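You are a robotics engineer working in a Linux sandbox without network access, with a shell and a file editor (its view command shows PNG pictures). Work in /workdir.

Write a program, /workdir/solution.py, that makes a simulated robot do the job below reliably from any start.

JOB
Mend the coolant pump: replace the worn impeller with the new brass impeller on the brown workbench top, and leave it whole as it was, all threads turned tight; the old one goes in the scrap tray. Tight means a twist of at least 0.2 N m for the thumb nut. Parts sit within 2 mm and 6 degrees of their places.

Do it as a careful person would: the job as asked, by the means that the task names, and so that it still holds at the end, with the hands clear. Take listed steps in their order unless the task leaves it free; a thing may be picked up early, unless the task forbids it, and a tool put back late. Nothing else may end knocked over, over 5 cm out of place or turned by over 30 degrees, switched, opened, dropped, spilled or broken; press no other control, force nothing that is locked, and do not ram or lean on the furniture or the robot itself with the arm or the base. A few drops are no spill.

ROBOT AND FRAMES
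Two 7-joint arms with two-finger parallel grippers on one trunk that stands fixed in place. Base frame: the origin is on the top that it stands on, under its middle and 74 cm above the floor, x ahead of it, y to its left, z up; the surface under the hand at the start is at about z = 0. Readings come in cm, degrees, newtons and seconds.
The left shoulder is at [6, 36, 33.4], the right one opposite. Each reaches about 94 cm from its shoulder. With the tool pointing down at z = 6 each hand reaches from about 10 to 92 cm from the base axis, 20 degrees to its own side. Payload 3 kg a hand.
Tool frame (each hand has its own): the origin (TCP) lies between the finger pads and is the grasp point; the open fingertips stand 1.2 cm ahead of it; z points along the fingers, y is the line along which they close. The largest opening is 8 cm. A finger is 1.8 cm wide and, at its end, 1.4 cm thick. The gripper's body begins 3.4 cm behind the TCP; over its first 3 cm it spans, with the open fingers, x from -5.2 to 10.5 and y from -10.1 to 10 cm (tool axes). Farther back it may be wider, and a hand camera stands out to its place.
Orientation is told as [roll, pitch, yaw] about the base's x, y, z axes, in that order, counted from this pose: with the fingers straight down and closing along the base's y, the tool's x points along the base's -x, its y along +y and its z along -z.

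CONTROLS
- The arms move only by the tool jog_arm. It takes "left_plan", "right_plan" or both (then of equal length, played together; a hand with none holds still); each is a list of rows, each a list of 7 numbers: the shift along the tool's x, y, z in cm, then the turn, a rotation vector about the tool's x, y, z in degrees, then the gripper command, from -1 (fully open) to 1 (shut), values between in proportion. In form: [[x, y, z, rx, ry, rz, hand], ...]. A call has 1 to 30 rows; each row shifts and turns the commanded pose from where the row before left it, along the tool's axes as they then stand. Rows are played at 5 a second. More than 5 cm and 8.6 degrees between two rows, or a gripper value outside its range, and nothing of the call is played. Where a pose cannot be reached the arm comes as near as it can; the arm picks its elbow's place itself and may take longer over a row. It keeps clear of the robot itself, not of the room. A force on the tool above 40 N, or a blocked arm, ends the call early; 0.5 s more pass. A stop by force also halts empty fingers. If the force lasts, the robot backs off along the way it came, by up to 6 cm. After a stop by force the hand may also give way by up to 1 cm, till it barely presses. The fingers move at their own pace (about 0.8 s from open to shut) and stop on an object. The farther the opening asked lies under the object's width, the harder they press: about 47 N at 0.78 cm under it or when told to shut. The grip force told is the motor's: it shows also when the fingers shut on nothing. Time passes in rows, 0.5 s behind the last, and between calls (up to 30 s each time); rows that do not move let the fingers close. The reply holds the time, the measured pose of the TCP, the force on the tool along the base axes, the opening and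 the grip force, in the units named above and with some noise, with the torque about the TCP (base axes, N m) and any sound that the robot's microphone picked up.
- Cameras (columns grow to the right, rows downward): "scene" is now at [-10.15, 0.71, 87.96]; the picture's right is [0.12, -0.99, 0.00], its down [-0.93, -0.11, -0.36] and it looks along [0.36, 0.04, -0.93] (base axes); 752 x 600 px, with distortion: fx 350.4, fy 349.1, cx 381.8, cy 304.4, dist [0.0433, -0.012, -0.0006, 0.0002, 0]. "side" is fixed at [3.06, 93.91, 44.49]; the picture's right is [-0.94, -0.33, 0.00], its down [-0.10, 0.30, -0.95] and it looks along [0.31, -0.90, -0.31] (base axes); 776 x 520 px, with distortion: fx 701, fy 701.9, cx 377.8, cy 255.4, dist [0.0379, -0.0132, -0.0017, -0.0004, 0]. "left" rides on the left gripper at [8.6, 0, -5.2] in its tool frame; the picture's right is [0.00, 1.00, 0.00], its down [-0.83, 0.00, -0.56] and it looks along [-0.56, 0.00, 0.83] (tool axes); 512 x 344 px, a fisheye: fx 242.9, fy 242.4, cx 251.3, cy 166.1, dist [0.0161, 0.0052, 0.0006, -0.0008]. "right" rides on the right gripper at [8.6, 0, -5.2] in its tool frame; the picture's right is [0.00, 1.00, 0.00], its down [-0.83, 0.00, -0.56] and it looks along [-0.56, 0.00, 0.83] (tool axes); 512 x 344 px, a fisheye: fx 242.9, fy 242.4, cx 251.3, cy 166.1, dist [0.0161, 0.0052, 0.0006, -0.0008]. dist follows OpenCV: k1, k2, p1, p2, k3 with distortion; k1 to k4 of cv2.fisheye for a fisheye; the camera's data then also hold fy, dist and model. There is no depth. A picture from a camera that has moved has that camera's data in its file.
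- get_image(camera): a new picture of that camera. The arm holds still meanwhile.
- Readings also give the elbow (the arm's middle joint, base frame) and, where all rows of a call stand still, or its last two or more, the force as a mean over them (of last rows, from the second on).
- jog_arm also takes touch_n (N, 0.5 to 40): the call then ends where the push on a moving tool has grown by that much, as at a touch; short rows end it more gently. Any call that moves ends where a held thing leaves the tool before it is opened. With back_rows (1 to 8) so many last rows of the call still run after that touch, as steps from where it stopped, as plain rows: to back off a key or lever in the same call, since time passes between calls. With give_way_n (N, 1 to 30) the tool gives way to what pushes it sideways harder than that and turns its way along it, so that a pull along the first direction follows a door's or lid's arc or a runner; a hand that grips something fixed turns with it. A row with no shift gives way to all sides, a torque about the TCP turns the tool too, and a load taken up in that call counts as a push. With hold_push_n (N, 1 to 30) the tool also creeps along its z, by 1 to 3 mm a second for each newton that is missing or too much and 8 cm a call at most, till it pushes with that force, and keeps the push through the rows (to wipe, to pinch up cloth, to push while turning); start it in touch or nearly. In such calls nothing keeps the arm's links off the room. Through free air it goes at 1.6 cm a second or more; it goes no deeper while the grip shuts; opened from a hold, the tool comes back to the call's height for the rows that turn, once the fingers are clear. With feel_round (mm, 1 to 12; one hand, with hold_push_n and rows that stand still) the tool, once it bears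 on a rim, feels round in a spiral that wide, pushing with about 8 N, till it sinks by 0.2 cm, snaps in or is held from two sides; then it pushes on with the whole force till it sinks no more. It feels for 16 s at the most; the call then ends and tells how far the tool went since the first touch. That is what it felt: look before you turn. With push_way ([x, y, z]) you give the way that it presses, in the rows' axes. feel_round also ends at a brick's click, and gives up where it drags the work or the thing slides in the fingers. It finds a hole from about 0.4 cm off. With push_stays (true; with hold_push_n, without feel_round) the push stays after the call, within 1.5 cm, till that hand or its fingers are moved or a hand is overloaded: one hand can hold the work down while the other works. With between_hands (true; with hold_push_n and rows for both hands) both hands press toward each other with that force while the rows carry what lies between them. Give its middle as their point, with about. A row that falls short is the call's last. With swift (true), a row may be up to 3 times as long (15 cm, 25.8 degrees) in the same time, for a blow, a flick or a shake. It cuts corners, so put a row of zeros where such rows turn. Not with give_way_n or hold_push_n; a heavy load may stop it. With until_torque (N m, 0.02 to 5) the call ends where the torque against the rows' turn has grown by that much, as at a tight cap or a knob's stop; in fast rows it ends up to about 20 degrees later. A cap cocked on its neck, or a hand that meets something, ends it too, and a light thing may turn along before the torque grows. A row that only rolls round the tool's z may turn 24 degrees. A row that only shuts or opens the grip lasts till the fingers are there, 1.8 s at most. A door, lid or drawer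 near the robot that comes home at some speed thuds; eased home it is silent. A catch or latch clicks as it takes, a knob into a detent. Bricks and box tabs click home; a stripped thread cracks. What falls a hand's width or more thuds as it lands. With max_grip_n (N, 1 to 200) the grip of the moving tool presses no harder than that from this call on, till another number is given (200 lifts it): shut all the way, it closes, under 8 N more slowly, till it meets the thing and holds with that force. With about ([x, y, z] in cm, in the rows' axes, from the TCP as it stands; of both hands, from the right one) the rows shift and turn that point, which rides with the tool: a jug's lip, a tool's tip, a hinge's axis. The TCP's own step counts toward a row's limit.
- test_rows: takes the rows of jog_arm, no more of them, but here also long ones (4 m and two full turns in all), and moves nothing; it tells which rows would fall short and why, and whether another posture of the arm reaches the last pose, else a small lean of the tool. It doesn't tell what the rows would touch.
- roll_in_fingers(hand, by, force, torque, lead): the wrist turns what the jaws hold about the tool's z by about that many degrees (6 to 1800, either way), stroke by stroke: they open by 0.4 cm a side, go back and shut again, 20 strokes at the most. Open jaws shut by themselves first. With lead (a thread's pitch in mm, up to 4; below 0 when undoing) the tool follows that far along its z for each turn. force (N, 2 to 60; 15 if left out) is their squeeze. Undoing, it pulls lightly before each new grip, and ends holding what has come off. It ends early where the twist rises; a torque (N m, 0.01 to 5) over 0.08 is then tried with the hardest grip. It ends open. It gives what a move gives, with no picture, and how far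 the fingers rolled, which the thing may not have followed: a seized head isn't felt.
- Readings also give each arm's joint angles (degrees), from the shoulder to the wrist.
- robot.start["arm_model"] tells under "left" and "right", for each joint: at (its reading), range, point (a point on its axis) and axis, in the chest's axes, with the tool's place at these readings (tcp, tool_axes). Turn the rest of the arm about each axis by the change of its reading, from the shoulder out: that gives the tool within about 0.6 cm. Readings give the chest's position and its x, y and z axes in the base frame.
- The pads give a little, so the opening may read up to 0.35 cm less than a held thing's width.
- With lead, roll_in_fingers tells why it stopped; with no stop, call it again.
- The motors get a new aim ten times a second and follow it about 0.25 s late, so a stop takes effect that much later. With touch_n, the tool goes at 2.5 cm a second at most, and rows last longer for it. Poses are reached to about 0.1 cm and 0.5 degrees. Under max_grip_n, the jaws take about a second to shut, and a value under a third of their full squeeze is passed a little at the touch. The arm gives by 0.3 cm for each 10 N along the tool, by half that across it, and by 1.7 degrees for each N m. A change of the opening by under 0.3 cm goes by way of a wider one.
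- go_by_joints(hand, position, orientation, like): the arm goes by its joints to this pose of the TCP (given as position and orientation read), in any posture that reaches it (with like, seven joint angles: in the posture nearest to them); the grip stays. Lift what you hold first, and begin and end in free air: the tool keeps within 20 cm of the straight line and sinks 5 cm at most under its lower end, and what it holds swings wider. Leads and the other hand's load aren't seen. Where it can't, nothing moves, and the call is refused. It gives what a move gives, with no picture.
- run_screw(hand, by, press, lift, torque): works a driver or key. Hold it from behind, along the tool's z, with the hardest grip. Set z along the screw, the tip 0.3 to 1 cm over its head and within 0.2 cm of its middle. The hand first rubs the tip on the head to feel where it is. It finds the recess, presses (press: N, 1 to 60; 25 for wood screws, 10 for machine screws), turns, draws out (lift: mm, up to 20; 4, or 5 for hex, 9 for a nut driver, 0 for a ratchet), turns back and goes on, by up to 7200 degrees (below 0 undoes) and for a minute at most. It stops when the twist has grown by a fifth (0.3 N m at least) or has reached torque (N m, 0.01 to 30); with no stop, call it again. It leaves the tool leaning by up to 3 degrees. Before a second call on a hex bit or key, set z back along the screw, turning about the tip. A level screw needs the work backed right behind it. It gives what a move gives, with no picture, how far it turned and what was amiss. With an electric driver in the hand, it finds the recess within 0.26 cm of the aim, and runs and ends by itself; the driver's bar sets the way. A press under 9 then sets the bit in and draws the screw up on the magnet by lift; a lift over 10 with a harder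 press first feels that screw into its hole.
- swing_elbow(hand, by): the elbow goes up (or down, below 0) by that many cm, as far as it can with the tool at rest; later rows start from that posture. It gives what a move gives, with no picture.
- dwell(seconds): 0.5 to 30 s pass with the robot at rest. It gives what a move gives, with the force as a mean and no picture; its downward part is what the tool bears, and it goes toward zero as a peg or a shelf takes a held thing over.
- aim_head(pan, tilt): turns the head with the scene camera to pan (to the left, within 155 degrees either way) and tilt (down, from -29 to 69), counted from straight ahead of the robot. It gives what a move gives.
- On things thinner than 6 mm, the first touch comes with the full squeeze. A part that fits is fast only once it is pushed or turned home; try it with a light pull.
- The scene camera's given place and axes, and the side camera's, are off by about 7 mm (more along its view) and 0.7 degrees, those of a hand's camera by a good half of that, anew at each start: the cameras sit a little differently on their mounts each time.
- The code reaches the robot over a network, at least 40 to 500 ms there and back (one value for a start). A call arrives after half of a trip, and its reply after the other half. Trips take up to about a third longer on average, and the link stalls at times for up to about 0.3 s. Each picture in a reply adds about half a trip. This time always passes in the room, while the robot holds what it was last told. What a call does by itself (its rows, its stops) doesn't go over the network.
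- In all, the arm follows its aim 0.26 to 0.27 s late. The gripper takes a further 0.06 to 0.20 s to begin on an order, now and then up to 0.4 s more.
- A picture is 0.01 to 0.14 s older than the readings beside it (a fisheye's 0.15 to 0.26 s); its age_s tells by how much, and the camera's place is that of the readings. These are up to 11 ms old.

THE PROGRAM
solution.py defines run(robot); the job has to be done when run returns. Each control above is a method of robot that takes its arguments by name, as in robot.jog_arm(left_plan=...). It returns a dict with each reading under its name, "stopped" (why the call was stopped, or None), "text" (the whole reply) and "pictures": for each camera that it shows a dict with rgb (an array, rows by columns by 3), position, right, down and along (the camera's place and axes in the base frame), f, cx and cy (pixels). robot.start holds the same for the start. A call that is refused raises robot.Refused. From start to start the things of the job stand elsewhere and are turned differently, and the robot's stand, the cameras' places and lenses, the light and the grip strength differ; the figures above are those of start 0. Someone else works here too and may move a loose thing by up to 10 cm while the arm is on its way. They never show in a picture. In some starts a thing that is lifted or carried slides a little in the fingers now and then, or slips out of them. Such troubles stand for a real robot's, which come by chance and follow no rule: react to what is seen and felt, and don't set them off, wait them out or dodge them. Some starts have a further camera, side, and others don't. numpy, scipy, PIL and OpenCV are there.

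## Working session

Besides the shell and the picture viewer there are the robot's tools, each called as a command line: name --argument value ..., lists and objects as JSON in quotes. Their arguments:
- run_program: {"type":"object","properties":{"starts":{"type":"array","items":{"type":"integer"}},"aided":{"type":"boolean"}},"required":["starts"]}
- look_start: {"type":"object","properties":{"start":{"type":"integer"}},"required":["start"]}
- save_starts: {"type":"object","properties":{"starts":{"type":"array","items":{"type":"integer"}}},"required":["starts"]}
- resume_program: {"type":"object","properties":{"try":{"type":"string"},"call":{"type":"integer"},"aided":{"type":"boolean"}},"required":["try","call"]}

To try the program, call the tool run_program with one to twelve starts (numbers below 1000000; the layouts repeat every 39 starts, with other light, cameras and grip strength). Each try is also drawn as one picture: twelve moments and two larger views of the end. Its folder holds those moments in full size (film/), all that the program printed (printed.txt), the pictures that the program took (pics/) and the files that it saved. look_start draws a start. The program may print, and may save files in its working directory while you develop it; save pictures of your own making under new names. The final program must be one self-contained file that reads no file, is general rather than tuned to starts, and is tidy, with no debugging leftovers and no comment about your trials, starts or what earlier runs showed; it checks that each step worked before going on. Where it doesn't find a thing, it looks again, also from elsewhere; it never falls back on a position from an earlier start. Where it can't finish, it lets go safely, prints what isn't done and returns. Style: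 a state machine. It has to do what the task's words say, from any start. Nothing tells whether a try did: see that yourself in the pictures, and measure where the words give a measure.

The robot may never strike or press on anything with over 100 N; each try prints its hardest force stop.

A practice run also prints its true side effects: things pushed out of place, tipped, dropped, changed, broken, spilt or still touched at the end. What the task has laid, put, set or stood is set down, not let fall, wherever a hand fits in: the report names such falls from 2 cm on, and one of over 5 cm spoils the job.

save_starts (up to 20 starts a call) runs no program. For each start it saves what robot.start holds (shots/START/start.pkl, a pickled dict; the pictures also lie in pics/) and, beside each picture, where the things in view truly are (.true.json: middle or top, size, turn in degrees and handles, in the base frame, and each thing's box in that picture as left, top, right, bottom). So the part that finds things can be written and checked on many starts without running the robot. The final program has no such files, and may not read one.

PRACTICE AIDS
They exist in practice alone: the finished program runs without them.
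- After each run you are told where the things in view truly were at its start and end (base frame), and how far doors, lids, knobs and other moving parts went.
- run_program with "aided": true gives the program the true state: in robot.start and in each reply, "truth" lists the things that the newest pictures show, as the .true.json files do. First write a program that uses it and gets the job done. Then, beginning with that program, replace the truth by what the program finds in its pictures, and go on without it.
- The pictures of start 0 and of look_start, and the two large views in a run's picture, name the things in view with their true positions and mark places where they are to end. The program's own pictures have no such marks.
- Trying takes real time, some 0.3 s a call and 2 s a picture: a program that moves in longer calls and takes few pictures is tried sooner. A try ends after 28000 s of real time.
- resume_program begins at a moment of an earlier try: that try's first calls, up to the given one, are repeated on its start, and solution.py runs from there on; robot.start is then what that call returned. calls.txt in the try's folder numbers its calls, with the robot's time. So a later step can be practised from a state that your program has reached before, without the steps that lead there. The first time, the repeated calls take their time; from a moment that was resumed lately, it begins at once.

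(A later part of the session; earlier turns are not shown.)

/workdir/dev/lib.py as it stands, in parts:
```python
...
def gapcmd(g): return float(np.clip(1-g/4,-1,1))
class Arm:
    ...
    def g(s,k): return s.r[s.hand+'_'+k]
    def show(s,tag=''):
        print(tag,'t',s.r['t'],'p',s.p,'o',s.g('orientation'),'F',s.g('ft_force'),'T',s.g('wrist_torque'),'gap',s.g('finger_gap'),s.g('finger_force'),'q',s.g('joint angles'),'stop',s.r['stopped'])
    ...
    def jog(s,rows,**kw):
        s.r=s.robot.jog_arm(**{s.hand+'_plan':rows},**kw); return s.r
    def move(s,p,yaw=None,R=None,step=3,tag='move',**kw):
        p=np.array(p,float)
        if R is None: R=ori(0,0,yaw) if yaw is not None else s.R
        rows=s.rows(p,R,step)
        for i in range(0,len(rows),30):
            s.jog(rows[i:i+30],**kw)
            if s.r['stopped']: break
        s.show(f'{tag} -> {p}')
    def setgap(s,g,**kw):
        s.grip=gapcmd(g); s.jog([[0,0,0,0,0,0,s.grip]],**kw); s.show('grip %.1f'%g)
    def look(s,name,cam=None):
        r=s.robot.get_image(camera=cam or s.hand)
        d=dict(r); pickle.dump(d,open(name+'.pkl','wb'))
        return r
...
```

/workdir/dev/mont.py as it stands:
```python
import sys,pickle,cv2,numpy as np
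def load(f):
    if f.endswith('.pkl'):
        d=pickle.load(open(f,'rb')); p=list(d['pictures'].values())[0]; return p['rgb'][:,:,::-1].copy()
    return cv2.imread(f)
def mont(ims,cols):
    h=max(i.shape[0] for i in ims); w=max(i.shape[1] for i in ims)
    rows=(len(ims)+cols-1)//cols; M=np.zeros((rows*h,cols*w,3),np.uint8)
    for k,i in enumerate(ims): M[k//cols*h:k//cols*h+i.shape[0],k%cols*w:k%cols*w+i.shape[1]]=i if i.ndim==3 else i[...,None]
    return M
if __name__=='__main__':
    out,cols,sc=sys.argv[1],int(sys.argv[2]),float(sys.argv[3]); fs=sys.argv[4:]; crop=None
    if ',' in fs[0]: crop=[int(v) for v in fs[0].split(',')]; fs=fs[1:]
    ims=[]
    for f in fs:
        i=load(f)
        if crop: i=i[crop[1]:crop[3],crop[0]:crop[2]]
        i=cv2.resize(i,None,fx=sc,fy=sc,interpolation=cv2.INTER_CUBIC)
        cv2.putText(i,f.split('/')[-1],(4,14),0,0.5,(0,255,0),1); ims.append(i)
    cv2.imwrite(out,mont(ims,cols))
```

```bash
cd /workdir; R=$(ls -d runs/* | tail -1); echo $R; grep -v -e ^right -e ^chest -e ^head $R/printed.txt
```

```text
runs/004_start5
move -> [27.5 -9.8 16. ] t 3.1 p [27.45 -9.7  15.95] o [0.3, -0.2, -90.1] F [0.4, 0.0, 0.0] T [0.01, -0.01, 0.02] gap 7.96 0.0 q [17.4, 12.7, 46.5, 136.2, -16.1, 35.8, -13.7] stop None
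zero t 4.1 p [27.49 -9.7  15.97] o [0.2, -0.2, -89.9] F [-0.2, -0.1, -0.3] T [0.02, -0.01, -0.04] gap 7.96 0.0 q [17.4, 12.7, 46.5, 136.1, -16.0, 35.9, -13.7] stop None
zero t 5.0 p [27.48 -9.7  15.97] o [0.2, -0.2, -89.9] F [-0.4, 0.4, 0.7] T [-0.02, -0.01, -0.02] gap 7.96 0.0 q [17.4, 12.7, 46.5, 136.1, -16.0, 35.9, -13.7] stop None
zero t 6.0 p [27.48 -9.7  15.97] o [0.2, -0.2, -89.9] F [0.2, 0.3, -0.4] T [0.0, -0.01, -0.01] gap 7.96 0.1 q [17.4, 12.7, 46.5, 136.1, -16.0, 35.9, -13.7] stop None
x+.05 t 7.0 p [27.48 -9.7  15.97] o [0.2, -0.2, -89.9] F [0.3, 0.6, 0.6] T [0.0, -0.04, -0.01] gap 7.96 0.0 q [17.4, 12.7, 46.5, 136.1, -16.0, 35.9, -13.7] stop None
x+.05 t 7.9 p [27.48 -9.7  15.97] o [0.2, -0.2, -89.9] F [-0.2, 0.6, -0.5] T [0.02, 0.03, 0.01] gap 7.96 0.1 q [17.4, 12.7, 46.5, 136.1, -16.0, 35.9, -13.7] stop None
x+.05 t 8.8 p [27.53 -9.62 15.97] o [0.2, -0.2, -89.9] F [-0.5, -0.2, -0.1] T [0.0, 0.0, 0.0] gap 7.96 0.1 q [17.3, 12.6, 46.5, 136.2, -15.9, 35.8, -13.8] stop None
x+.05 t 9.8 p [27.53 -9.62 15.97] o [0.2, -0.2, -89.9] F [0.4, -0.2, 0.3] T [0.01, -0.04, -0.01] gap 7.96 0.1 q [17.3, 12.6, 46.5, 136.2, -15.9, 35.8, -13.8] stop None
y+.05 t 10.7 p [27.53 -9.62 15.97] o [0.2, -0.2, -89.9] F [0.4, -0.3, 0.5] T [0.0, 0.02, 0.01] gap 7.96 0.0 q [17.3, 12.6, 46.5, 136.2, -15.9, 35.8, -13.8] stop None
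y+.05 t 11.7 p [27.53 -9.62 15.97] o [0.2, -0.2, -89.9] F [0.5, -0.1, -0.5] T [0.0, -0.01, 0.02] gap 7.96 0.0 q [17.3, 12.6, 46.5, 136.2, -15.9, 35.8, -13.8] stop None
y+.05 t 12.6 p [27.67 -9.59 15.94] o [0.2, -0.2, -89.9] F [0.3, 0.3, -0.3] T [0.01, -0.02, -0.01] gap 7.96 0.2 q [17.2, 12.7, 46.4, 136.1, -15.9, 35.9, -13.9] stop None
y+.05 t 13.5 p [27.66 -9.59 15.94] o [0.2, -0.2, -89.9] F [-0.6, -0.3, 0.0] T [-0.01, 0.0, 0.04] gap 7.96 0.0 q [17.2, 12.6, 46.4, 136.2, -15.9, 35.9, -13.9] stop None
rx+.2 t 14.5 p [27.67 -9.62 15.86] o [-0.2, 0.1, -89.9] F [-0.3, 0.1, -0.3] T [0.0, 0.01, -0.01] gap 7.96 0.1 q [17.2, 13.0, 46.4, 135.8, -15.8, 36.4, -14.1] stop None
rx+.2 t 15.4 p [27.67 -9.61 15.86] o [-0.2, 0.1, -89.9] F [-0.4, 0.4, -0.6] T [-0.01, -0.03, 0.01] gap 7.96 0.1 q [17.2, 13.0, 46.4, 135.8, -15.8, 36.3, -14.1] stop None
rx+.2 t 16.4 p [27.71 -9.5  15.98] o [-0.5, -0.3, -89.9] F [0.0, 0.0, -0.4] T [0.0, 0.01, -0.02] gap 7.96 0.0 q [16.7, 12.7, 46.8, 136.2, -14.9, 35.9, -15.0] stop None
dwell {'seconds': 1} 
 t: 18.1
left_position: [27.72, -9.5, 15.98]
left_orientation: [-0.5, -0.3, -89.9]
left_ft_force: [-0.1, -0.5, 0.4]
left_mean force: [-0.07, -0.04, -0.07]
left_wrist_torque: [0.02, 0.02, -0.01]
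left_finger_gap: 7.96
left_finger_force: 0.0
left_joint angles: [16.7, 12.7, 46.8, 136.2, -14.9, 36.0, -15.0]
left_elbow: [16.29, 26.58, 63.0]
move -> [27.5 -9.8 12. ] t 19.2 p [27.39 -9.86 12.09] o [-0.2, 0.1, -89.9] F [-0.2, 0.2, -0.4] T [-0.03, 0.0, -0.01] gap 7.96 0.0 q [21.5, 19.1, 41.5, 135.4, -23.7, 32.5, -8.2] stop None
move -> [27.5 -9.8 12. ] t 20.2 p [27.63 -9.77 11.94] o [-0.2, 0.1, -89.9] F [0.0, 0.1, 0.0] T [0.0, 0.01, -0.02] gap 7.96 0.2 q [21.5, 19.4, 41.2, 135.3, -23.9, 32.4, -8.3] stop None
move -> [27.5 -9.8 12. ] t 21.2 p [27.48 -9.79 12.06] o [0.2, -0.2, -90.4] F [0.2, 0.3, -0.4] T [0.01, -0.01, -0.03] gap 7.96 0.1 q [21.6, 19.0, 41.2, 135.7, -24.3, 31.9, -8.3] stop None
grip 3.6 t 22.5 p [27.48 -9.79 12.05] o [0.2, -0.2, -90.4] F [0.3, -0.6, 0.6] T [0.02, -0.01, -0.04] gap 3.61 0.1 q [21.6, 19.0, 41.2, 135.7, -24.2, 31.9, -8.3] stop None
move -> [27.5 -9.8  9.4] t 24.3 p [27.47 -9.77  9.28] o [0.1, 0.3, -90.1] F [-0.3, 0.6, -0.4] T [-0.01, -0.01, -0.03] gap 3.61 0.1 q [24.8, 23.2, 37.1, 134.7, -29.1, 29.9, -4.6] stop None
move -> [27.5 -9.8  9.4] t 25.2 p [27.59 -9.84  9.39] o [-0.2, -0.1, -89.6] F [-0.2, 0.0, 0.6] T [0.01, -0.01, 0.0] gap 3.61 0.0 q [24.4, 23.2, 37.4, 134.7, -28.5, 29.6, -4.8] stop None
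roll_in_fingers {'hand': 'left', 'by': -360, 'force': 30, 'lead': -1.0} 
 t: 63.0
left_position: [27.5, -9.8, 9.5]
left_orientation: [0.2, 0.0, -89.9]
left_ft_force: [0.7, 0.6, -0.5]
left_mean force: [0.03, -0.14, 0.06]
left_wrist_torque: [0.0, -0.02, 0.0]
left_finger_gap: 4.16
left_finger_force: 0.0
left_joint angles: [63.7, 17.6, 1.1, 136.2, -1.1, 26.0, -24.2]
left_elbow: [13.53, 20.31, 60.98]
fingers rolled: -360.0
strokes: 4
46.28132724761963
roll_in_fingers {'hand': 'left', 'by': -1800, 'force': 15, 'lead': -1.0} 
 t: 131.6
left_position: [27.53, -9.78, 9.74]
left_orientation: [0.2, -0.5, 71.1]
left_ft_force: [0.2, -0.3, 0.4]
left_mean force: [0.03, 0.29, 0.01]
left_wrist_torque: [0.0, 0.0, -0.02]
left_finger_gap: 4.14
left_finger_force: 0.1
left_joint angles: [101.5, 21.4, -34.2, 135.0, 24.1, 29.8, 118.9]
left_elbow: [7.11, 17.56, 60.29]
fingers rolled: -880.0
strokes: 6
112.27694869041443
```

```bash
cd /workdir; cat > solution.py <<'EOF'
import sys; sys.path.insert(0,'/workdir/dev')
from lib import *
def run(robot):
    a=Arm(robot,'left',gapcmd(4.14))
    t=time.time()
    for i in range(5):
        r=robot.roll_in_fingers(hand='left',by=-1800,force=15,lead=-1.0); a.r=r
        a.show('roll'); print(r['text'].split('head pan')[1], time.time()-t)
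        if a.g('finger_force')>3: break
    a.look('n2'); a.look('n2s','side')
EOF
tail -4 runs/004_start5/calls.txt; R=runs/004_start5; python3 dev/mont.py my/a.png 2 1.5 $R/n0.pkl $R/n1.pkl $R/n2.pkl
```

```text
25 63.2 s get_image
26 131.6 s roll_in_fingers
27 131.8 s get_image
28 132.1 s get_image
```

resume_program --try "runs/004_start5" --call 26 --aided true

```text
start 5: the program ran to its end; ended at 385 s after 6 calls; force stops 0; side effects: pu nut is still touched; picture: runs/005_start5/film.png
truly, at the start (base frame, cm): brass impeller middle [26.5, -0.6, 0.9], turned -44.0 degrees; stage chamber middle [27.5, -15.0, 3.5], turned -90.0 degrees; stage chamber middle [27.5, -15.0, 5.6], turned -90.0 degrees; suction cover middle [27.5, -15.0, 7.9], turned -90.0 degrees; thumb nut middle [27.5, -9.8, 8.7], turned -90.0 degrees; thumb nut middle [27.5, -20.2, 8.7], turned -90.0 degrees; scrap top [31.7, -35.8, 0.4], turned -122.0 degrees; pump leaflet middle [59.1, -17.3, 13.3], turned -96.0 degrees; electric motor middle [64.5, -49.8, 5.6], turned -110.0 degrees; scrap tray middle [31.7, -35.8, 1.5], turned -122.0 degrees
truly, at the end (base frame, cm): brass impeller middle [26.5, -0.6, 0.9], turned -44.0 degrees; stage chamber middle [27.5, -15.0, 3.5], turned -90.0 degrees; stage chamber middle [27.5, -15.0, 5.7], turned -90.0 degrees; suction cover middle [27.5, -15.0, 7.9], turned -90.0 degrees; thumb nut middle [27.5, -9.8, 9.8], turned -106.0 degrees; thumb nut middle [27.5, -20.2, 8.7], turned -90.0 degrees; scrap top [31.7, -35.8, 0.4], turned -122.0 degrees; scrap tray middle [31.7, -35.8, 1.5], turned -122.0 degrees; pump leaflet middle [59.1, -17.3, 13.3], turned -96.0 degrees; electric motor middle [64.5, -49.8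, 5.6], turned -110.0 degrees
roll t 194.9 p [27.47 -9.86  9.91] o [0.8, -0.3, 71.3] F [-0.6, 0.5, 0.3] T [-0.02, -0.04, -0.01] gap 4.14 0.0 q [101.0, 21.2, -33.9, 134.7, 24.4, 30.5, 118.8] stop None
, tilt: [-35.7, 54.9]
fingers rolled: -720.0
strokes: 5 46.007471799850464
roll t 276.7 p [27.46 -9.83 10.18] o [0.8, 0.0, 70.9] F [-0.2, 0.2, 0.3] T [0.03, 0.0, -0.01] gap 4.12 0.1 q [102.2, 21.0, -35.1, 134.8, 25.1, 30.7, 117.8] stop None
, tilt: [-35.7, 54.9]
fingers rolled: -900.0
strokes: 7 106.21922659873962
roll t 350.2 p [27.49 -9.85 10.29] o [0.8, -0.1, 71.3] F [-0.1, 0.1, 0.5] T [0.02, -0.02, 0.02] gap 4.17 0.0 q [101.5, 20.6, -34.5, 134.9, 24.2, 30.7, 118.8] stop None
, tilt: [-35.7, 54.9]
fingers rolled: -540.0
strokes: 8 155.03769874572754
roll t 384.0 p [27.55 -9.79 10.86] o [1.0, 0.0, 71.6] F [1.4, -0.2, 0.0] T [0.02, -0.01, 0.01] gap 2.65 12.4 q [102.8, 20.0, -36.0, 134.9, 24.1, 31.6, 119.1] stop it has come off its thread and is still held
, tilt: [-35.7, 54.9]
fingers rolled: -360.0
strokes: 3
stopped: it has come off its thread and is still held 178.61537408828735
```

View /workdir/my/a.png

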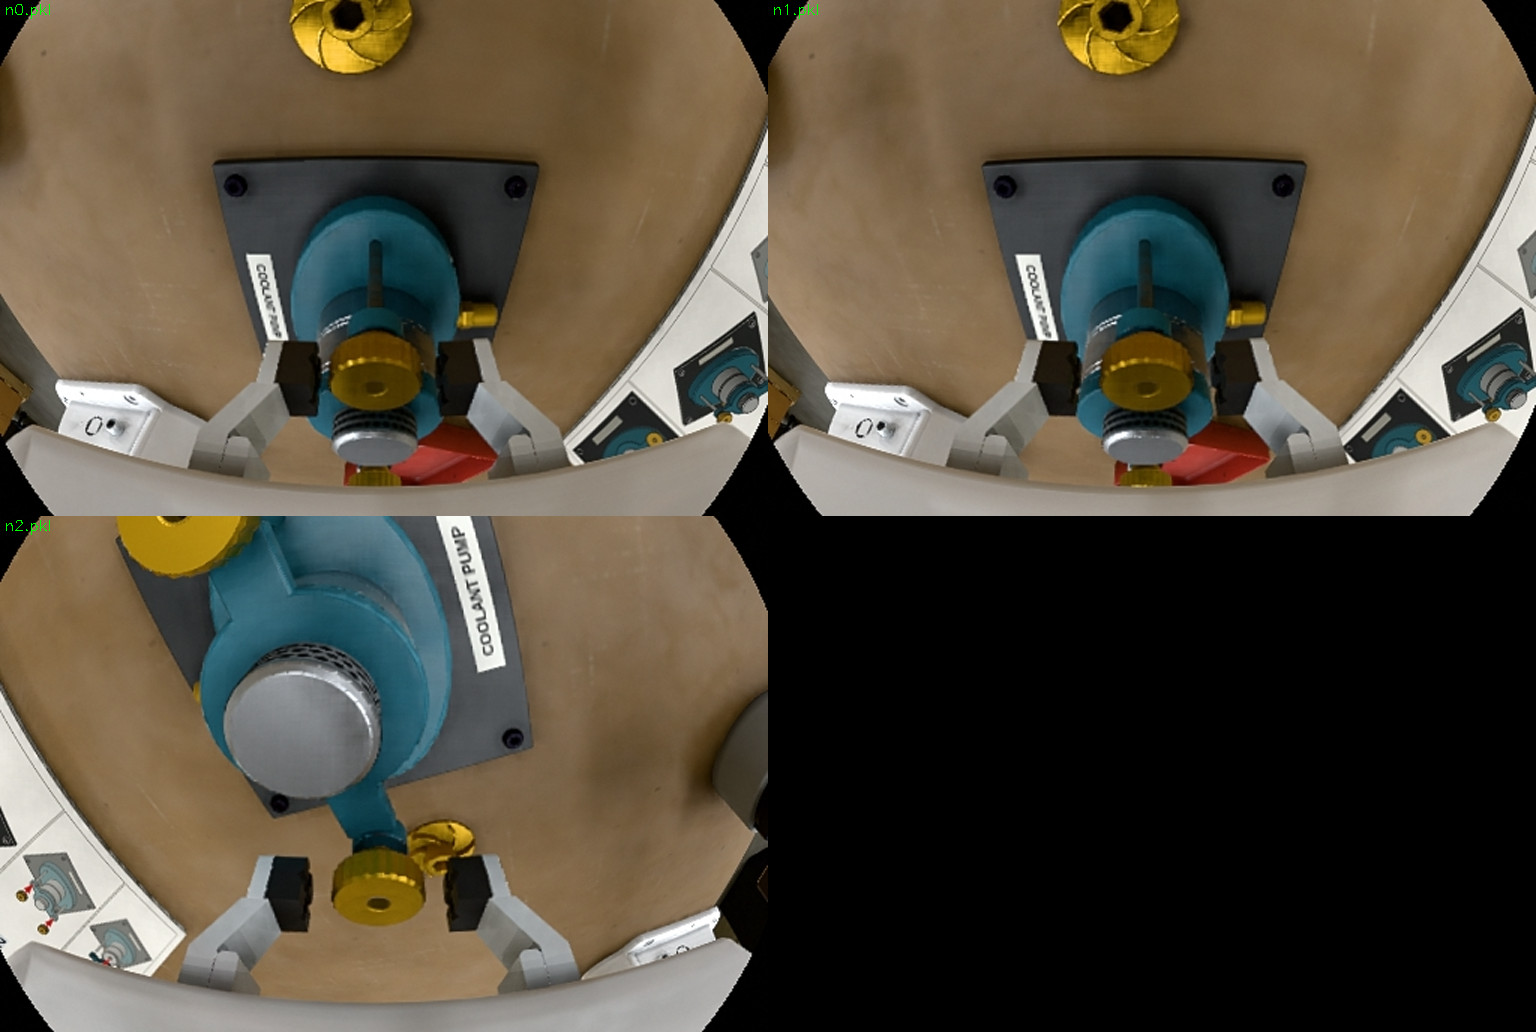

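```bash
cd /workdir; tail -7 runs/005_start5/calls.txt; cat > solution.py <<'EOF'
import sys; sys.path.insert(0,'/workdir/dev')
from lib import *
def tr(a,names=('thumb nut',)):
    print('   truth',[(t['name'],t.get('centre'),t['yaw'],t.get('tilt')) for t in a.r['truth'] if t['name'] in names] if isinstance(a.r.get('truth'),list) else a.r.get('truth'))
def run(robot):
    a=Arm(robot,'left',1)
    t=time.time()
    a.move(a.p+[0,0,3],max_grip_n=15)
    a.look('h0')
    a.move([33,-2,14],-90)
    a.move([38,2,5],-90)
    a.move([38,2,0.9],-90,touch_n=3)
    a.look('h1'); a.look('h1s','side')
    a.setgap(4.5)
    a.move([38,2,14],-90)
    a.look('h2')
    a.move([27.5,-9.8,14],-90); a.look('h3')
    a.move([27.5,-20.2,14],-90)
    print(a.r['text'])
    a.move([27.5,-20.2,12],-90)
    a.jog([[0,0,0,0,0,20,a.grip]]*7); a.show('roll'); print(a.r['text'])
    a.setgap(3.6)
    a.move([27.5,-20.2,9.4])
    a.move([27.5,-20.2,9.4])
    a.look('h4')
    op=gapcmd(3.6)
    for k in range(13):
        a.jog([[0,0,0,0,0,0,1]],max_grip_n=25); a.show('shut')
        a.jog([[0,0,-0.02,0,0,-23,1]]*12+[[0,0,0,0,0,0,1]]*2); a.show('turn'); print(a.g('mean force'))
        if k>2 and a.g('mean force')[2]>-1.5: break
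        a.jog([[0,0,0,0,0,0,op]]*2+[[0,0,(0.24-0.077)/12,0,0,23,op]]*12); a.show('back')
        print(time.time()-t)
    a.look('h5'); tr(a)
EOF
```

```text
26 131.6 s roll_in_fingers
27 194.9 s roll_in_fingers
28 276.7 s roll_in_fingers
29 350.2 s roll_in_fingers
30 384.0 s roll_in_fingers
31 384.2 s get_image
32 384.6 s get_image
```

resume_program --try "runs/005_start5" --call 30 --aided true

```text
start 5: the program ran to its end; ended at 453 s after 34 calls; force stops 0; side effects: pu nut is still touched; picture: runs/006_start5/film.png
truly, at the start (base frame, cm): brass impeller middle [26.5, -0.6, 0.9], turned -44.0 degrees; stage chamber middle [27.5, -15.0, 3.5], turned -90.0 degrees; stage chamber middle [27.5, -15.0, 5.6], turned -90.0 degrees; suction cover middle [27.5, -15.0, 7.9], turned -90.0 degrees; thumb nut middle [27.5, -9.8, 8.7], turned -90.0 degrees; thumb nut middle [27.5, -20.2, 8.7], turned -90.0 degrees; scrap top [31.7, -35.8, 0.4], turned -122.0 degrees; pump leaflet middle [59.1, -17.3, 13.3], turned -96.0 degrees; electric motor middle [64.5, -49.8, 5.6], turned -110.0 degrees; scrap tray middle [31.7, -35.8, 1.5], turned -122.0 degrees
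truly, at the end (base frame, cm): brass impeller middle [26.5, -0.6, 0.9], turned -44.0 degrees; stage chamber middle [27.5, -15.0, 3.5], turned -90.0 degrees; stage chamber middle [27.5, -15.0, 5.7], turned -90.0 degrees; suction cover middle [27.5, -15.0, 7.9], turned -90.0 degrees; thumb nut middle [38.1, 2.0, 0.8], turned 92.0 degrees; thumb nut middle [27.5, -20.2, 9.0], turned -151.0 degrees; scrap top [31.7, -35.8, 0.4], turned -122.0 degrees; scrap tray middle [31.7, -35.8, 1.5], turned -122.0 degrees; pump leaflet middle [59.1, -17.3, 13.3], turned -96.0 degrees; electric motor middle [64.5, -49.8, 5.6], turned -110.0 degrees
 t 414.6 p [ 27.53 -20.16   9.51] o [-0.3, -0.4, 46.3] F [3.1, 0.3, -3.8] T [-0.08, -0.03, 0.04] gap 2.63 25.8 q [105.5, 36.3, -37.1, 114.4, 32.8, 40.1, 94.1] stop None
[3.71, 0.62, -3.92]
back t 419.0 p [ 27.47 -20.17   9.62] o [-0.2, 0.3, 129.3] F [0.0, -0.1, 0.0] T [0.02, 0.01, 0.01] gap 3.63 0.0 q [54.1, 30.0, 15.0, 115.8, -13.3, 35.6, -152.6] stop None
30.58308982849121
shut t 420.6 p [ 27.47 -20.16   9.6 ] o [-0.2, 0.2, 129.6] F [0.7, -0.1, -0.3] T [0.0, 0.02, 0.02] gap 2.62 26.2 q [54.2, 30.0, 15.0, 115.8, -13.2, 35.6, -152.4] stop None
turn t 424.2 p [ 27.52 -20.17   9.69] o [-0.3, -0.2, 46.2] F [2.9, -1.4, -1.8] T [0.08, 0.03, 0.03] gap 2.62 26.4 q [105.2, 35.9, -36.9, 114.5, 32.5, 40.1, 94.1] stop None
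[3.36, -1.27, -2.34]
back t 428.4 p [ 27.29 -20.21   9.69] o [-0.2, 0.0, 129.5] F [0.3, -0.5, 0.1] T [0.01, 0.03, 0.02] gap 3.63 0.1 q [54.3, 30.0, 15.1, 115.7, -13.1, 35.9, -152.4] stop None
38.8370201587677
shut t 429.9 p [ 27.42 -20.13   9.67] o [-0.3, 0.0, 129.8] F [1.2, 2.2, 0.8] T [-0.04, -0.01, 0.01] gap 2.6 25.3 q [54.3, 29.9, 14.9, 115.8, -13.2, 36.0, -152.2] stop None
turn t 433.4 p [ 27.57 -20.14   9.76] o [-0.1, -0.3, 46.1] F [3.1, 0.0, 1.1] T [-0.03, -0.04, 0.01] gap 2.6 25.3 q [105.0, 35.7, -36.7, 114.4, 32.2, 40.3, 94.2] stop None
[3.59, -0.32, -0.55]
back t 437.2 p [ 27.42 -20.2    9.87] o [-0.3, 0.0, 129.3] F [0.4, -0.3, -0.1] T [0.0, -0.02, -0.01] gap 3.58 0.1 q [53.9, 29.8, 15.4, 115.6, -13.3, 36.3, -152.5] stop None
46.81926465034485
shut t 438.7 p [ 27.47 -20.15   9.84] o [-0.2, -0.1, 129.8] F [1.3, 2.9, 1.1] T [-0.03, 0.0, 0.02] gap 2.61 26.3 q [53.9, 29.8, 15.3, 115.6, -13.1, 36.3, -152.3] stop None
turn t 442.3 p [ 27.54 -20.16   9.93] o [0.1, -0.1, 46.0] F [5.2, -1.6, -2.4] T [0.01, 0.0, -0.04] gap 2.61 26.1 q [104.7, 35.4, -36.5, 114.3, 31.9, 40.6, 94.2] stop None
[5.31, -2.12, -2.65]
back t 446.7 p [ 27.33 -20.25   9.98] o [-0.2, 0.2, 129.5] F [0.0, 0.3, 1.0] T [0.01, 0.03, 0.0] gap 3.62 0.2 q [54.0, 29.7, 15.4, 115.8, -13.4, 36.1, -152.2] stop None
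53.99236989021301
shut t 448.5 p [ 27.42 -20.11   9.96] o [-0.4, 0.1, 130.0] F [1.9, 4.3, 1.5] T [-0.03, -0.02, 0.01] gap 2.62 21.4 q [54.0, 29.6, 15.3, 115.8, -13.3, 36.2, -151.9] stop None
turn t 452.0 p [ 27.5  -20.18  10.08] o [-0.1, -0.1, 46.1] F [4.2, -1.7, -0.8] T [0.0, -0.07, 0.03] gap 2.62 21.2 q [104.6, 35.1, -36.3, 114.5, 31.5, 40.4, 94.6] stop None
[4.15, -1.6, -0.49]
   truth [('thumb nut', [38.1, 2.0, 0.8], 92.0, 0), ('thumb nut', [27.5, -20.2, 9.0], -151.0, 0)]
```

```bash
cd /workdir; R=$(ls -d runs/* | tail -1); echo $R; grep -v -e ^right -e ^chest -e ^head -e ^left_ $R/printed.txt; python3 dev/mont.py my/a.png 2 1.5 $R/h[0-5].pkl
```

```text
runs/006_start5
move -> [27.57 -9.79 13.85] t 385.4 p [27.44 -9.62 13.91] o [1.0, 0.0, 71.6] F [-0.9, -0.8, -0.1] T [-0.01, -0.04, 0.01] gap 2.64 12.8 q [115.2, 17.8, -48.9, 135.3, 24.5, 35.9, 118.8] stop None
move -> [33. -2. 14.] t 390.7 p [33.04 -2.15 13.92] o [0.1, 0.1, -89.9] F [-0.8, -0.5, -0.3] T [0.01, 0.0, 0.02] gap 2.64 13.1 q [83.9, 7.4, -28.4, 143.7, 6.8, 30.0, -40.1] stop None
move -> [38.  2.  5.] t 392.2 p [37.92  1.96  5.11] o [0.0, 0.1, -89.7] F [-0.7, 0.7, -0.5] T [0.02, 0.0, 0.02] gap 2.64 13.5 q [73.0, 22.6, -21.9, 141.5, 25.5, 19.3, -61.3] stop None
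move -> [38.   2.   0.9] t 394.6 p [38.15  1.96  1.81] o [-0.1, -0.1, -90.0] F [0.3, -0.3, -0.9] T [0.02, 0.0, 0.02] gap 2.64 13.6 q [69.2, 28.2, -17.2, 139.2, 31.4, 15.8, -66.4] stop stopped in row 2 (left hand): the force on the tool changed by as much as was asked; the commanded pose now lies on the row's line, as far along as the tool got
grip 4.5 t 396.8 p [38.16  1.96  1.73] o [-0.1, -0.1, -90.0] F [0.4, -0.2, 0.3] T [-0.04, 0.01, 0.02] gap 4.51 0.0 q [69.1, 28.3, -17.1, 139.2, 31.5, 15.7, -66.5] stop None
move -> [38.  2. 14.] t 398.6 p [37.98  2.07 13.81] o [0.0, -0.1, -90.0] F [0.6, 0.5, -0.2] T [-0.02, 0.0, -0.01] gap 4.51 0.1 q [80.0, 7.7, -32.2, 144.0, 8.5, 29.7, -49.4] stop None
move -> [27.5 -9.8 14. ] t 400.9 p [27.43 -9.83 14.33] o [0.0, 0.0, -89.9] F [0.0, -0.4, -0.5] T [-0.04, 0.01, 0.05] gap 4.51 0.1 q [92.5, 12.3, -26.8, 136.1, 10.2, 33.3, -32.2] stop None
move -> [ 27.5 -20.2  14. ] t 402.7 p [ 27.49 -20.24  14.04] o [-0.1, 0.0, -90.0] F [-0.3, -0.1, -0.2] T [0.01, 0.01, -0.01] gap 4.51 0.1 q [91.7, 26.2, -23.3, 115.6, 15.6, 41.2, -31.2] stop None
t: 402.7
left joints allow a turn about the tool's z of: [220.0, -90.0]
move -> [ 27.5 -20.2  12. ] t 403.7 p [ 27.51 -20.23  11.86] o [-0.1, -0.1, -90.0] F [-0.4, -0.7, 0.2] T [-0.02, -0.02, -0.03] gap 4.51 0.1 q [90.6, 28.5, -22.0, 115.6, 16.8, 38.9, -32.1] stop None
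roll t 405.9 p [ 27.44 -20.07  11.86] o [-0.3, 0.2, 129.6] F [0.2, 0.3, -0.3] T [0.0, -0.01, 0.0] gap 4.51 0.1 q [65.9, 26.3, 3.2, 116.4, -3.0, 37.3, -159.2] stop None
t: 405.9
left joints allow a turn about the tool's z of: [80.0, -220.0]
grip 3.6 t 407.2 p [ 27.45 -20.07  11.85] o [-0.3, 0.2, 129.8] F [0.3, 0.8, 0.6] T [-0.01, -0.01, 0.04] gap 3.58 0.1 q [66.0, 26.3, 3.2, 116.4, -2.9, 37.3, -159.1] stop None
move -> [ 27.5 -20.2   9.4] t 408.2 p [ 27.55 -20.23   9.41] o [-0.3, 0.1, 129.8] F [-0.4, -0.3, -0.7] T [-0.01, 0.0, -0.03] gap 3.58 0.1 q [65.7, 29.4, 3.3, 115.8, -3.4, 34.9, -158.8] stop None
move -> [ 27.5 -20.2   9.4] t 409.1 p [ 27.46 -20.15   9.43] o [-0.3, 0.2, 129.8] F [0.1, -1.0, 0.0] T [0.0, -0.02, 0.04] gap 3.58 0.0 q [65.8, 29.2, 3.4, 116.1, -3.5, 34.7, -158.7] stop None
shut t 411.0 p [ 27.46 -20.16   9.44] o [-0.3, 0.2, 129.8] F [-0.1, 0.0, 0.4] T [0.01, -0.02, -0.01] gap 2.64 21.7 q [65.8, 29.3, 3.4, 116.0, -3.5, 34.7, -158.7] stop None
turn t 414.6 p [ 27.53 -20.16   9.51] o [-0.3, -0.4, 46.3] F [3.1, 0.3, -3.8] T [-0.08, -0.03, 0.04] gap 2.63 25.8 q [105.5, 36.3, -37.1, 114.4, 32.8, 40.1, 94.1] stop None
[3.71, 0.62, -3.92]
back t 419.0 p [ 27.47 -20.17   9.62] o [-0.2, 0.3, 129.3] F [0.0, -0.1, 0.0] T [0.02, 0.01, 0.01] gap 3.63 0.0 q [54.1, 30.0, 15.0, 115.8, -13.3, 35.6, -152.6] stop None
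30.58308982849121
shut t 420.6 p [ 27.47 -20.16   9.6 ] o [-0.2, 0.2, 129.6] F [0.7, -0.1, -0.3] T [0.0, 0.02, 0.02] gap 2.62 26.2 q [54.2, 30.0, 15.0, 115.8, -13.2, 35.6, -152.4] stop None
turn t 424.2 p [ 27.52 -20.17   9.69] o [-0.3, -0.2, 46.2] F [2.9, -1.4, -1.8] T [0.08, 0.03, 0.03] gap 2.62 26.4 q [105.2, 35.9, -36.9, 114.5, 32.5, 40.1, 94.1] stop None
[3.36, -1.27, -2.34]
back t 428.4 p [ 27.29 -20.21   9.69] o [-0.2, 0.0, 129.5] F [0.3, -0.5, 0.1] T [0.01, 0.03, 0.02] gap 3.63 0.1 q [54.3, 30.0, 15.1, 115.7, -13.1, 35.9, -152.4] stop None
38.8370201587677
shut t 429.9 p [ 27.42 -20.13   9.67] o [-0.3, 0.0, 129.8] F [1.2, 2.2, 0.8] T [-0.04, -0.01, 0.01] gap 2.6 25.3 q [54.3, 29.9, 14.9, 115.8, -13.2, 36.0, -152.2] stop None
turn t 433.4 p [ 27.57 -20.14   9.76] o [-0.1, -0.3, 46.1] F [3.1, 0.0, 1.1] T [-0.03, -0.04, 0.01] gap 2.6 25.3 q [105.0, 35.7, -36.7, 114.4, 32.2, 40.3, 94.2] stop None
[3.59, -0.32, -0.55]
back t 437.2 p [ 27.42 -20.2    9.87] o [-0.3, 0.0, 129.3] F [0.4, -0.3, -0.1] T [0.0, -0.02, -0.01] gap 3.58 0.1 q [53.9, 29.8, 15.4, 115.6, -13.3, 36.3, -152.5] stop None
46.81926465034485
shut t 438.7 p [ 27.47 -20.15   9.84] o [-0.2, -0.1, 129.8] F [1.3, 2.9, 1.1] T [-0.03, 0.0, 0.02] gap 2.61 26.3 q [53.9, 29.8, 15.3, 115.6, -13.1, 36.3, -152.3] stop None
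turn t 442.3 p [ 27.54 -20.16   9.93] o [0.1, -0.1, 46.0] F [5.2, -1.6, -2.4] T [0.01, 0.0, -0.04] gap 2.61 26.1 q [104.7, 35.4, -36.5, 114.3, 31.9, 40.6, 94.2] stop None
[5.31, -2.12, -2.65]
back t 446.7 p [ 27.33 -20.25   9.98] o [-0.2, 0.2, 129.5] F [0.0, 0.3, 1.0] T [0.01, 0.03, 0.0] gap 3.62 0.2 q [54.0, 29.7, 15.4, 115.8, -13.4, 36.1, -152.2] stop None
53.99236989021301
shut t 448.5 p [ 27.42 -20.11   9.96] o [-0.4, 0.1, 130.0] F [1.9, 4.3, 1.5] T [-0.03, -0.02, 0.01] gap 2.62 21.4 q [54.0, 29.6, 15.3, 115.8, -13.3, 36.2, -151.9] stop None
turn t 452.0 p [ 27.5  -20.18  10.08] o [-0.1, -0.1, 46.1] F [4.2, -1.7, -0.8] T [0.0, -0.07, 0.03] gap 2.62 21.2 q [104.6, 35.1, -36.3, 114.5, 31.5, 40.4, 94.6] stop None
[4.15, -1.6, -0.49]
   truth [('thumb nut', [38.1, 2.0, 0.8], 92.0, 0), ('thumb nut', [27.5, -20.2, 9.0], -151.0, 0)]
```

View /workdir/my/a.png

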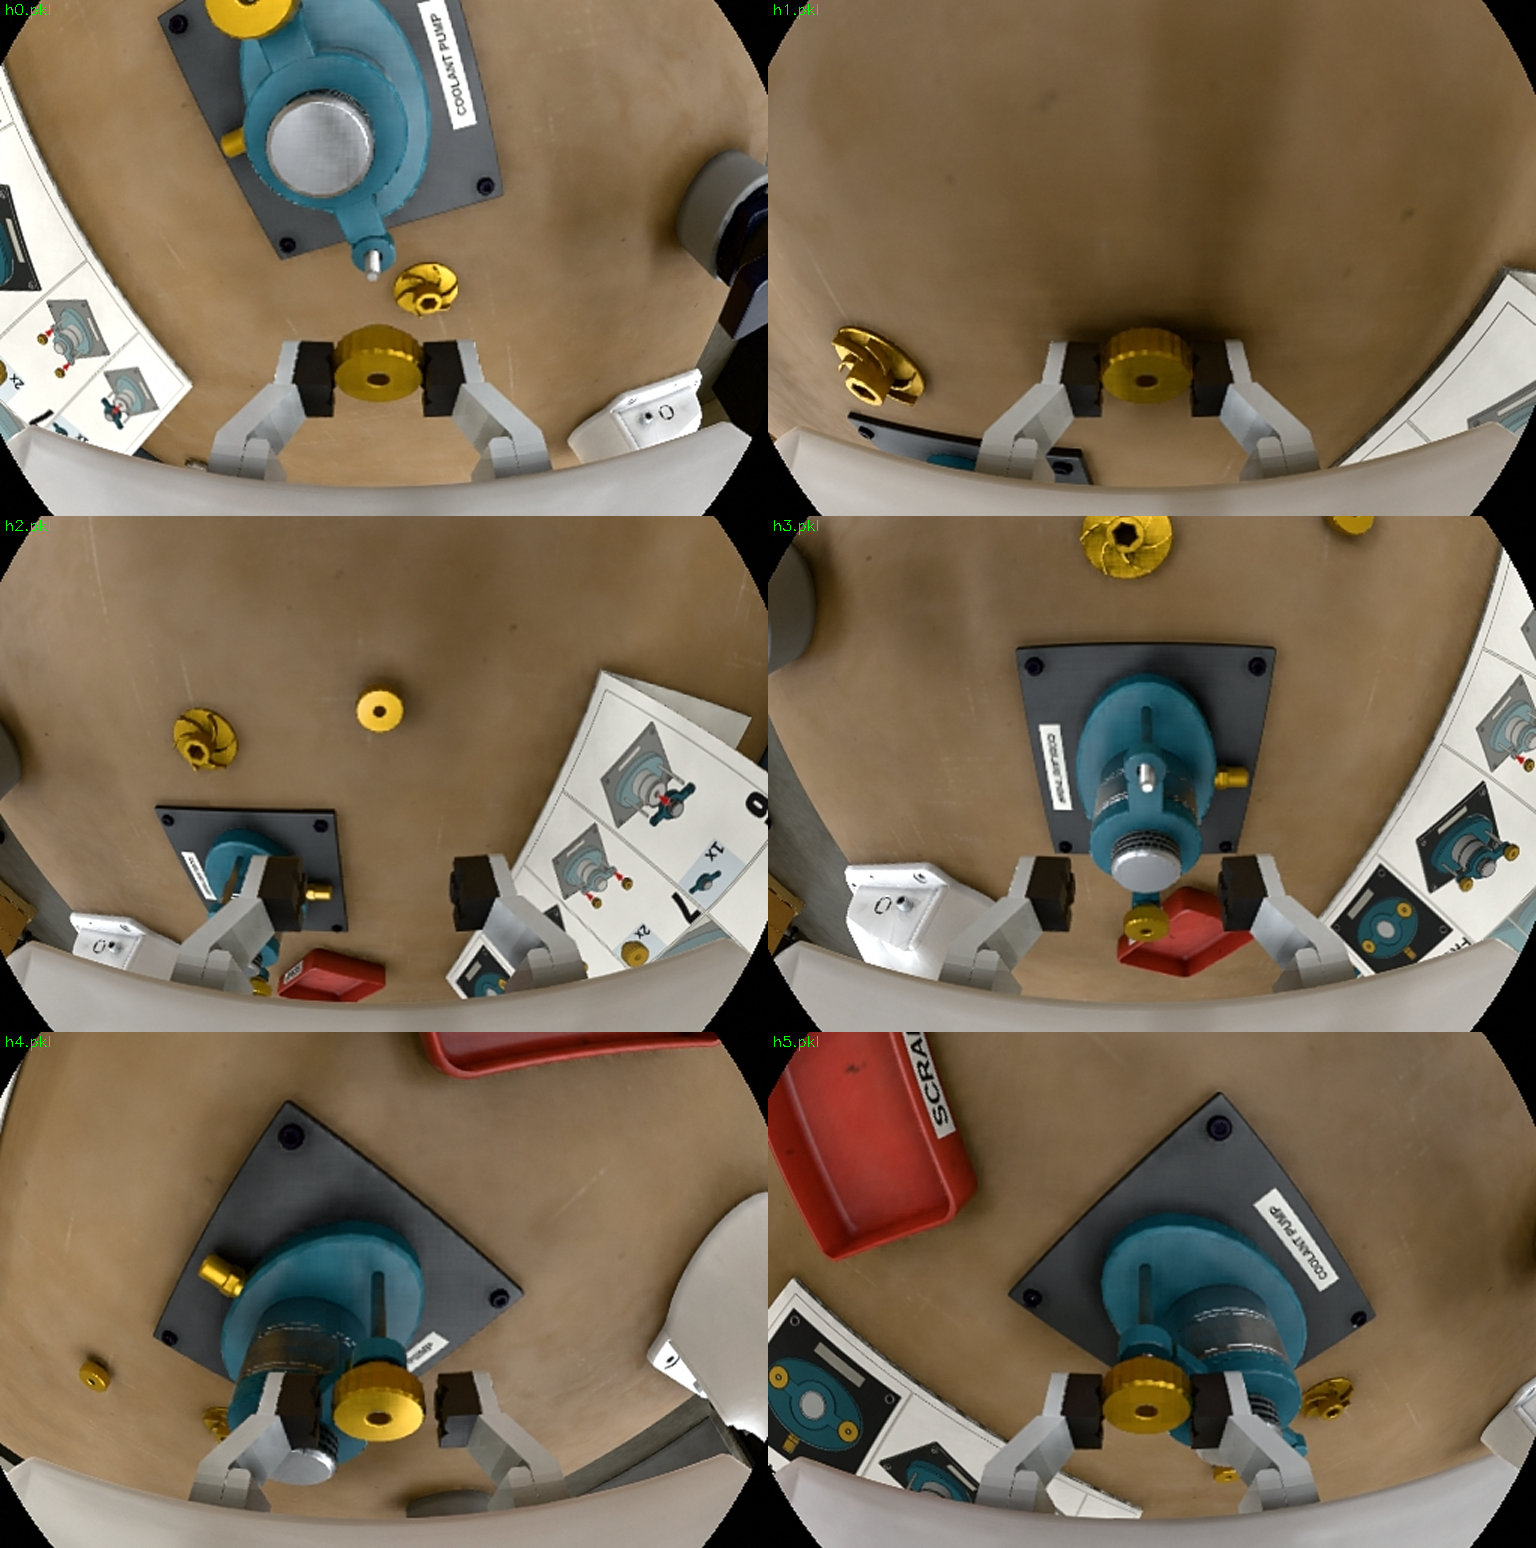

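```bash
cd /workdir; tail -3 runs/006_start5/calls.txt; cat > dev/lib.py <<'EOF'
import numpy as np, pickle, time, os
from scipy.spatial.transform import Rotation as Rot
np.set_printoptions(precision=2,suppress=True,linewidth=200)
R0=np.diag([-1.,1,-1])
def ori(roll=0,pitch=0,yaw=0): return Rot.from_euler('xyz',[roll,pitch,yaw],degrees=True).as_matrix()@R0
def gapcmd(g): return float(np.clip(1-g/4,-1,1))
class Arm:
    def __init__(s,robot,hand,grip=-1):
        s.robot=robot; s.hand=hand; s.r=robot.start; s.grip=grip; s.n=0; s.sync()
    def sync(s): s.cp=s.p; s.cR=s.R
    @property
    def p(s): return np.array(s.r[s.hand+'_position'])
    @property
    def R(s): return ori(*s.r[s.hand+'_orientation'])
    def g(s,k): return s.r.get(s.hand+'_'+k)
    def show(s,tag=''):
        print(tag,'| t',s.r['t'],'p',s.p,'o',s.g('orientation'),'F',s.g('mean force') or s.g('ft_force'),'T',s.g('wrist_torque'),'gap',s.g('finger_gap'),s.g('finger_force'),'q7',s.g('joint angles')[6],'STOP '+s.r['stopped'][:90] if s.r['stopped'] else '')
    def rows(s,p,R,step=3,rstep=8,grip=None):
        p0,Ra=s.cp,s.cR
        rv=Rot.from_matrix(Ra.T@R).as_rotvec()
        n=int(max(1,np.ceil(np.linalg.norm(p-p0)/step),np.ceil(np.degrees(np.linalg.norm(rv))/rstep)))
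        out=[]
        for i in range(n):
            Ri=Ra@Rot.from_rotvec(rv*i/n).as_matrix()
            out.append([*(Ri.T@(p-p0)/n),*np.degrees(rv/n),s.grip])
        return [[float(v) for v in r] for r in out]
    def jog(s,rows,**kw):
        p0=s.cp.copy()
        s.r=s.robot.jog_arm(**{s.hand+'_plan':rows},**kw)
        for r in rows:
            s.cp=s.cp+s.cR@np.array(r[:3]); s.cR=s.cR@Rot.from_rotvec(r[3:6],degrees=True).as_matrix()
        if s.r['stopped'] or 'hold_push_n' in kw or 'give_way_n' in kw:
            d=s.cp-p0
            if 'touch_n' in kw and np.linalg.norm(d)>1e-3 and not any(any(r[3:6]) and np.linalg.norm(r[3:6])>0.3 for r in rows):
                d/=np.linalg.norm(d); s.cp=p0+d*(d@(s.p-p0))
            else: s.sync()
        return s.r
    def move(s,p,yaw=None,R=None,step=3,tag='move',still=0,**kw):
        p=np.array(p,float)
        if R is None: R=ori(0,0,yaw) if yaw is not None else s.cR
        rows=s.rows(p,R,step)+[[0,0,0,0,0,0,s.grip]]*still
        for i in range(0,len(rows),30):
            s.jog(rows[i:i+30],**kw)
            if s.r['stopped']: break
        s.show(f'{tag} -> {p}')
    def setgap(s,g,**kw):
        s.grip=gapcmd(g); s.jog([[0,0,0,0,0,0,s.grip]],**kw); s.show('grip %.1f'%g)
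    def look(s,name,cam=None):
        r=s.robot.get_image(camera=cam or s.hand)
        d=dict(r); d['state']={k:v for k,v in s.r.items() if k!='pictures'}; pickle.dump(d,open(name+'.pkl','wb')); s.truth=r.get('truth')
        return r
    def tr(s,*names):
        print('   truth',[(t['name'],t.get('centre'),t.get('size'),t['yaw'],t.get('tilt')) for t in s.truth if any(n in t['name'] for n in names)])
    def call(s,fn,**kw):
        s.r=getattr(s.robot,fn)(**kw); s.sync(); s.show(fn); print(s.r['text'].split('head pan')[1]); return s.r
EOF
cat > solution.py <<'EOF'
import sys; sys.path.insert(0,'/workdir/dev')
from lib import *
def run(robot):
    a=Arm(robot,'left',1)
    t=time.time()
    op=gapcmd(3.6)
    Z=[0,0,0,0,0,0,1]
    a.jog([[0,0,0,0,0,0,op]]*2+[[0,0,0.3/12,0,0,23,op]]*12); a.show('back')
    for k in range(13):
        a.jog([[0,0,0,0,0,0,1]]*3+[[0,0,-0.077/12,0,0,-23,1]]*12+[[0,0,-0.35,0,0,0,1],Z,Z,Z],max_grip_n=20); a.show('turn')
        if a.g('mean force')[2]>-2.5: break
        a.jog([[0,0,0.35,0,0,0,1]]+[[0,0,0,0,0,0,op]]*2+[[0,0,0,0,0,23,op]]*12); a.show('back')
    a.look('h5'); a.tr('nut')
    a.move(a.cp+[0,0,3]); a.move(a.cp,-90)
    a.move([38,9,14],-90)
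    a.move([38,9,3],-90)
    a.move([38,9,0.9],-90,touch_n=3,step=0.3)
    a.setgap(5)
    a.move([38,9,14],-90)
    a.move([27.5,-15,14],-90); a.look('c0')
    a.move([27.5,-15,12],-90); a.look('c1')
    a.setgap(7.5)
    a.move([27.5,-15,7.9],-90,touch_n=4)
    a.setgap(0,max_grip_n=25); a.look('c2')
    a.move([27.5,-15,10],-90,step=0.5)
    a.move([27.5,-15,14],-90); a.look('c3'); a.look('c3s','side')
    a.move([22,12,14],-90)
    a.move([22,12,3],-90)
    a.move([22,12,0.9],-90,touch_n=3,step=0.3); a.look('c4'); a.tr('cover')
    a.setgap(7.5)
    a.move([22,12,8],-90); a.look('c5'); a.tr('cover')
    a.move([22,12,14],-90)
    a.move([27.5,-15,12],-90); a.look('c6')
    a.move([27.5,-15,6.3],-90,touch_n=4)
    a.setgap(0,max_grip_n=25); a.look('c7')
    a.move([27.5,-15,9],-90,step=0.5)
    a.move([27.5,-15,13],-90); a.look('c8'); a.look('c8s','side'); a.tr('imp','cham')
    a.move([32,18,13],-90)
    a.move([32,18,3],-90)
    a.move([32,18,0.9],-90,touch_n=3,step=0.3); a.look('c9'); a.tr('cham')
    a.setgap(7.5)
    a.move([32,18,14],-90)
    a.move([27.5,-15,11],-90); a.look('d0'); a.tr('imp','cham')
    a.move([27.5,-22,11],-90); a.look('d1')
    print(time.time()-t)
EOF
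```

```text
62 448.5 s jog_arm
63 452.0 s jog_arm
64 452.3 s get_image
```

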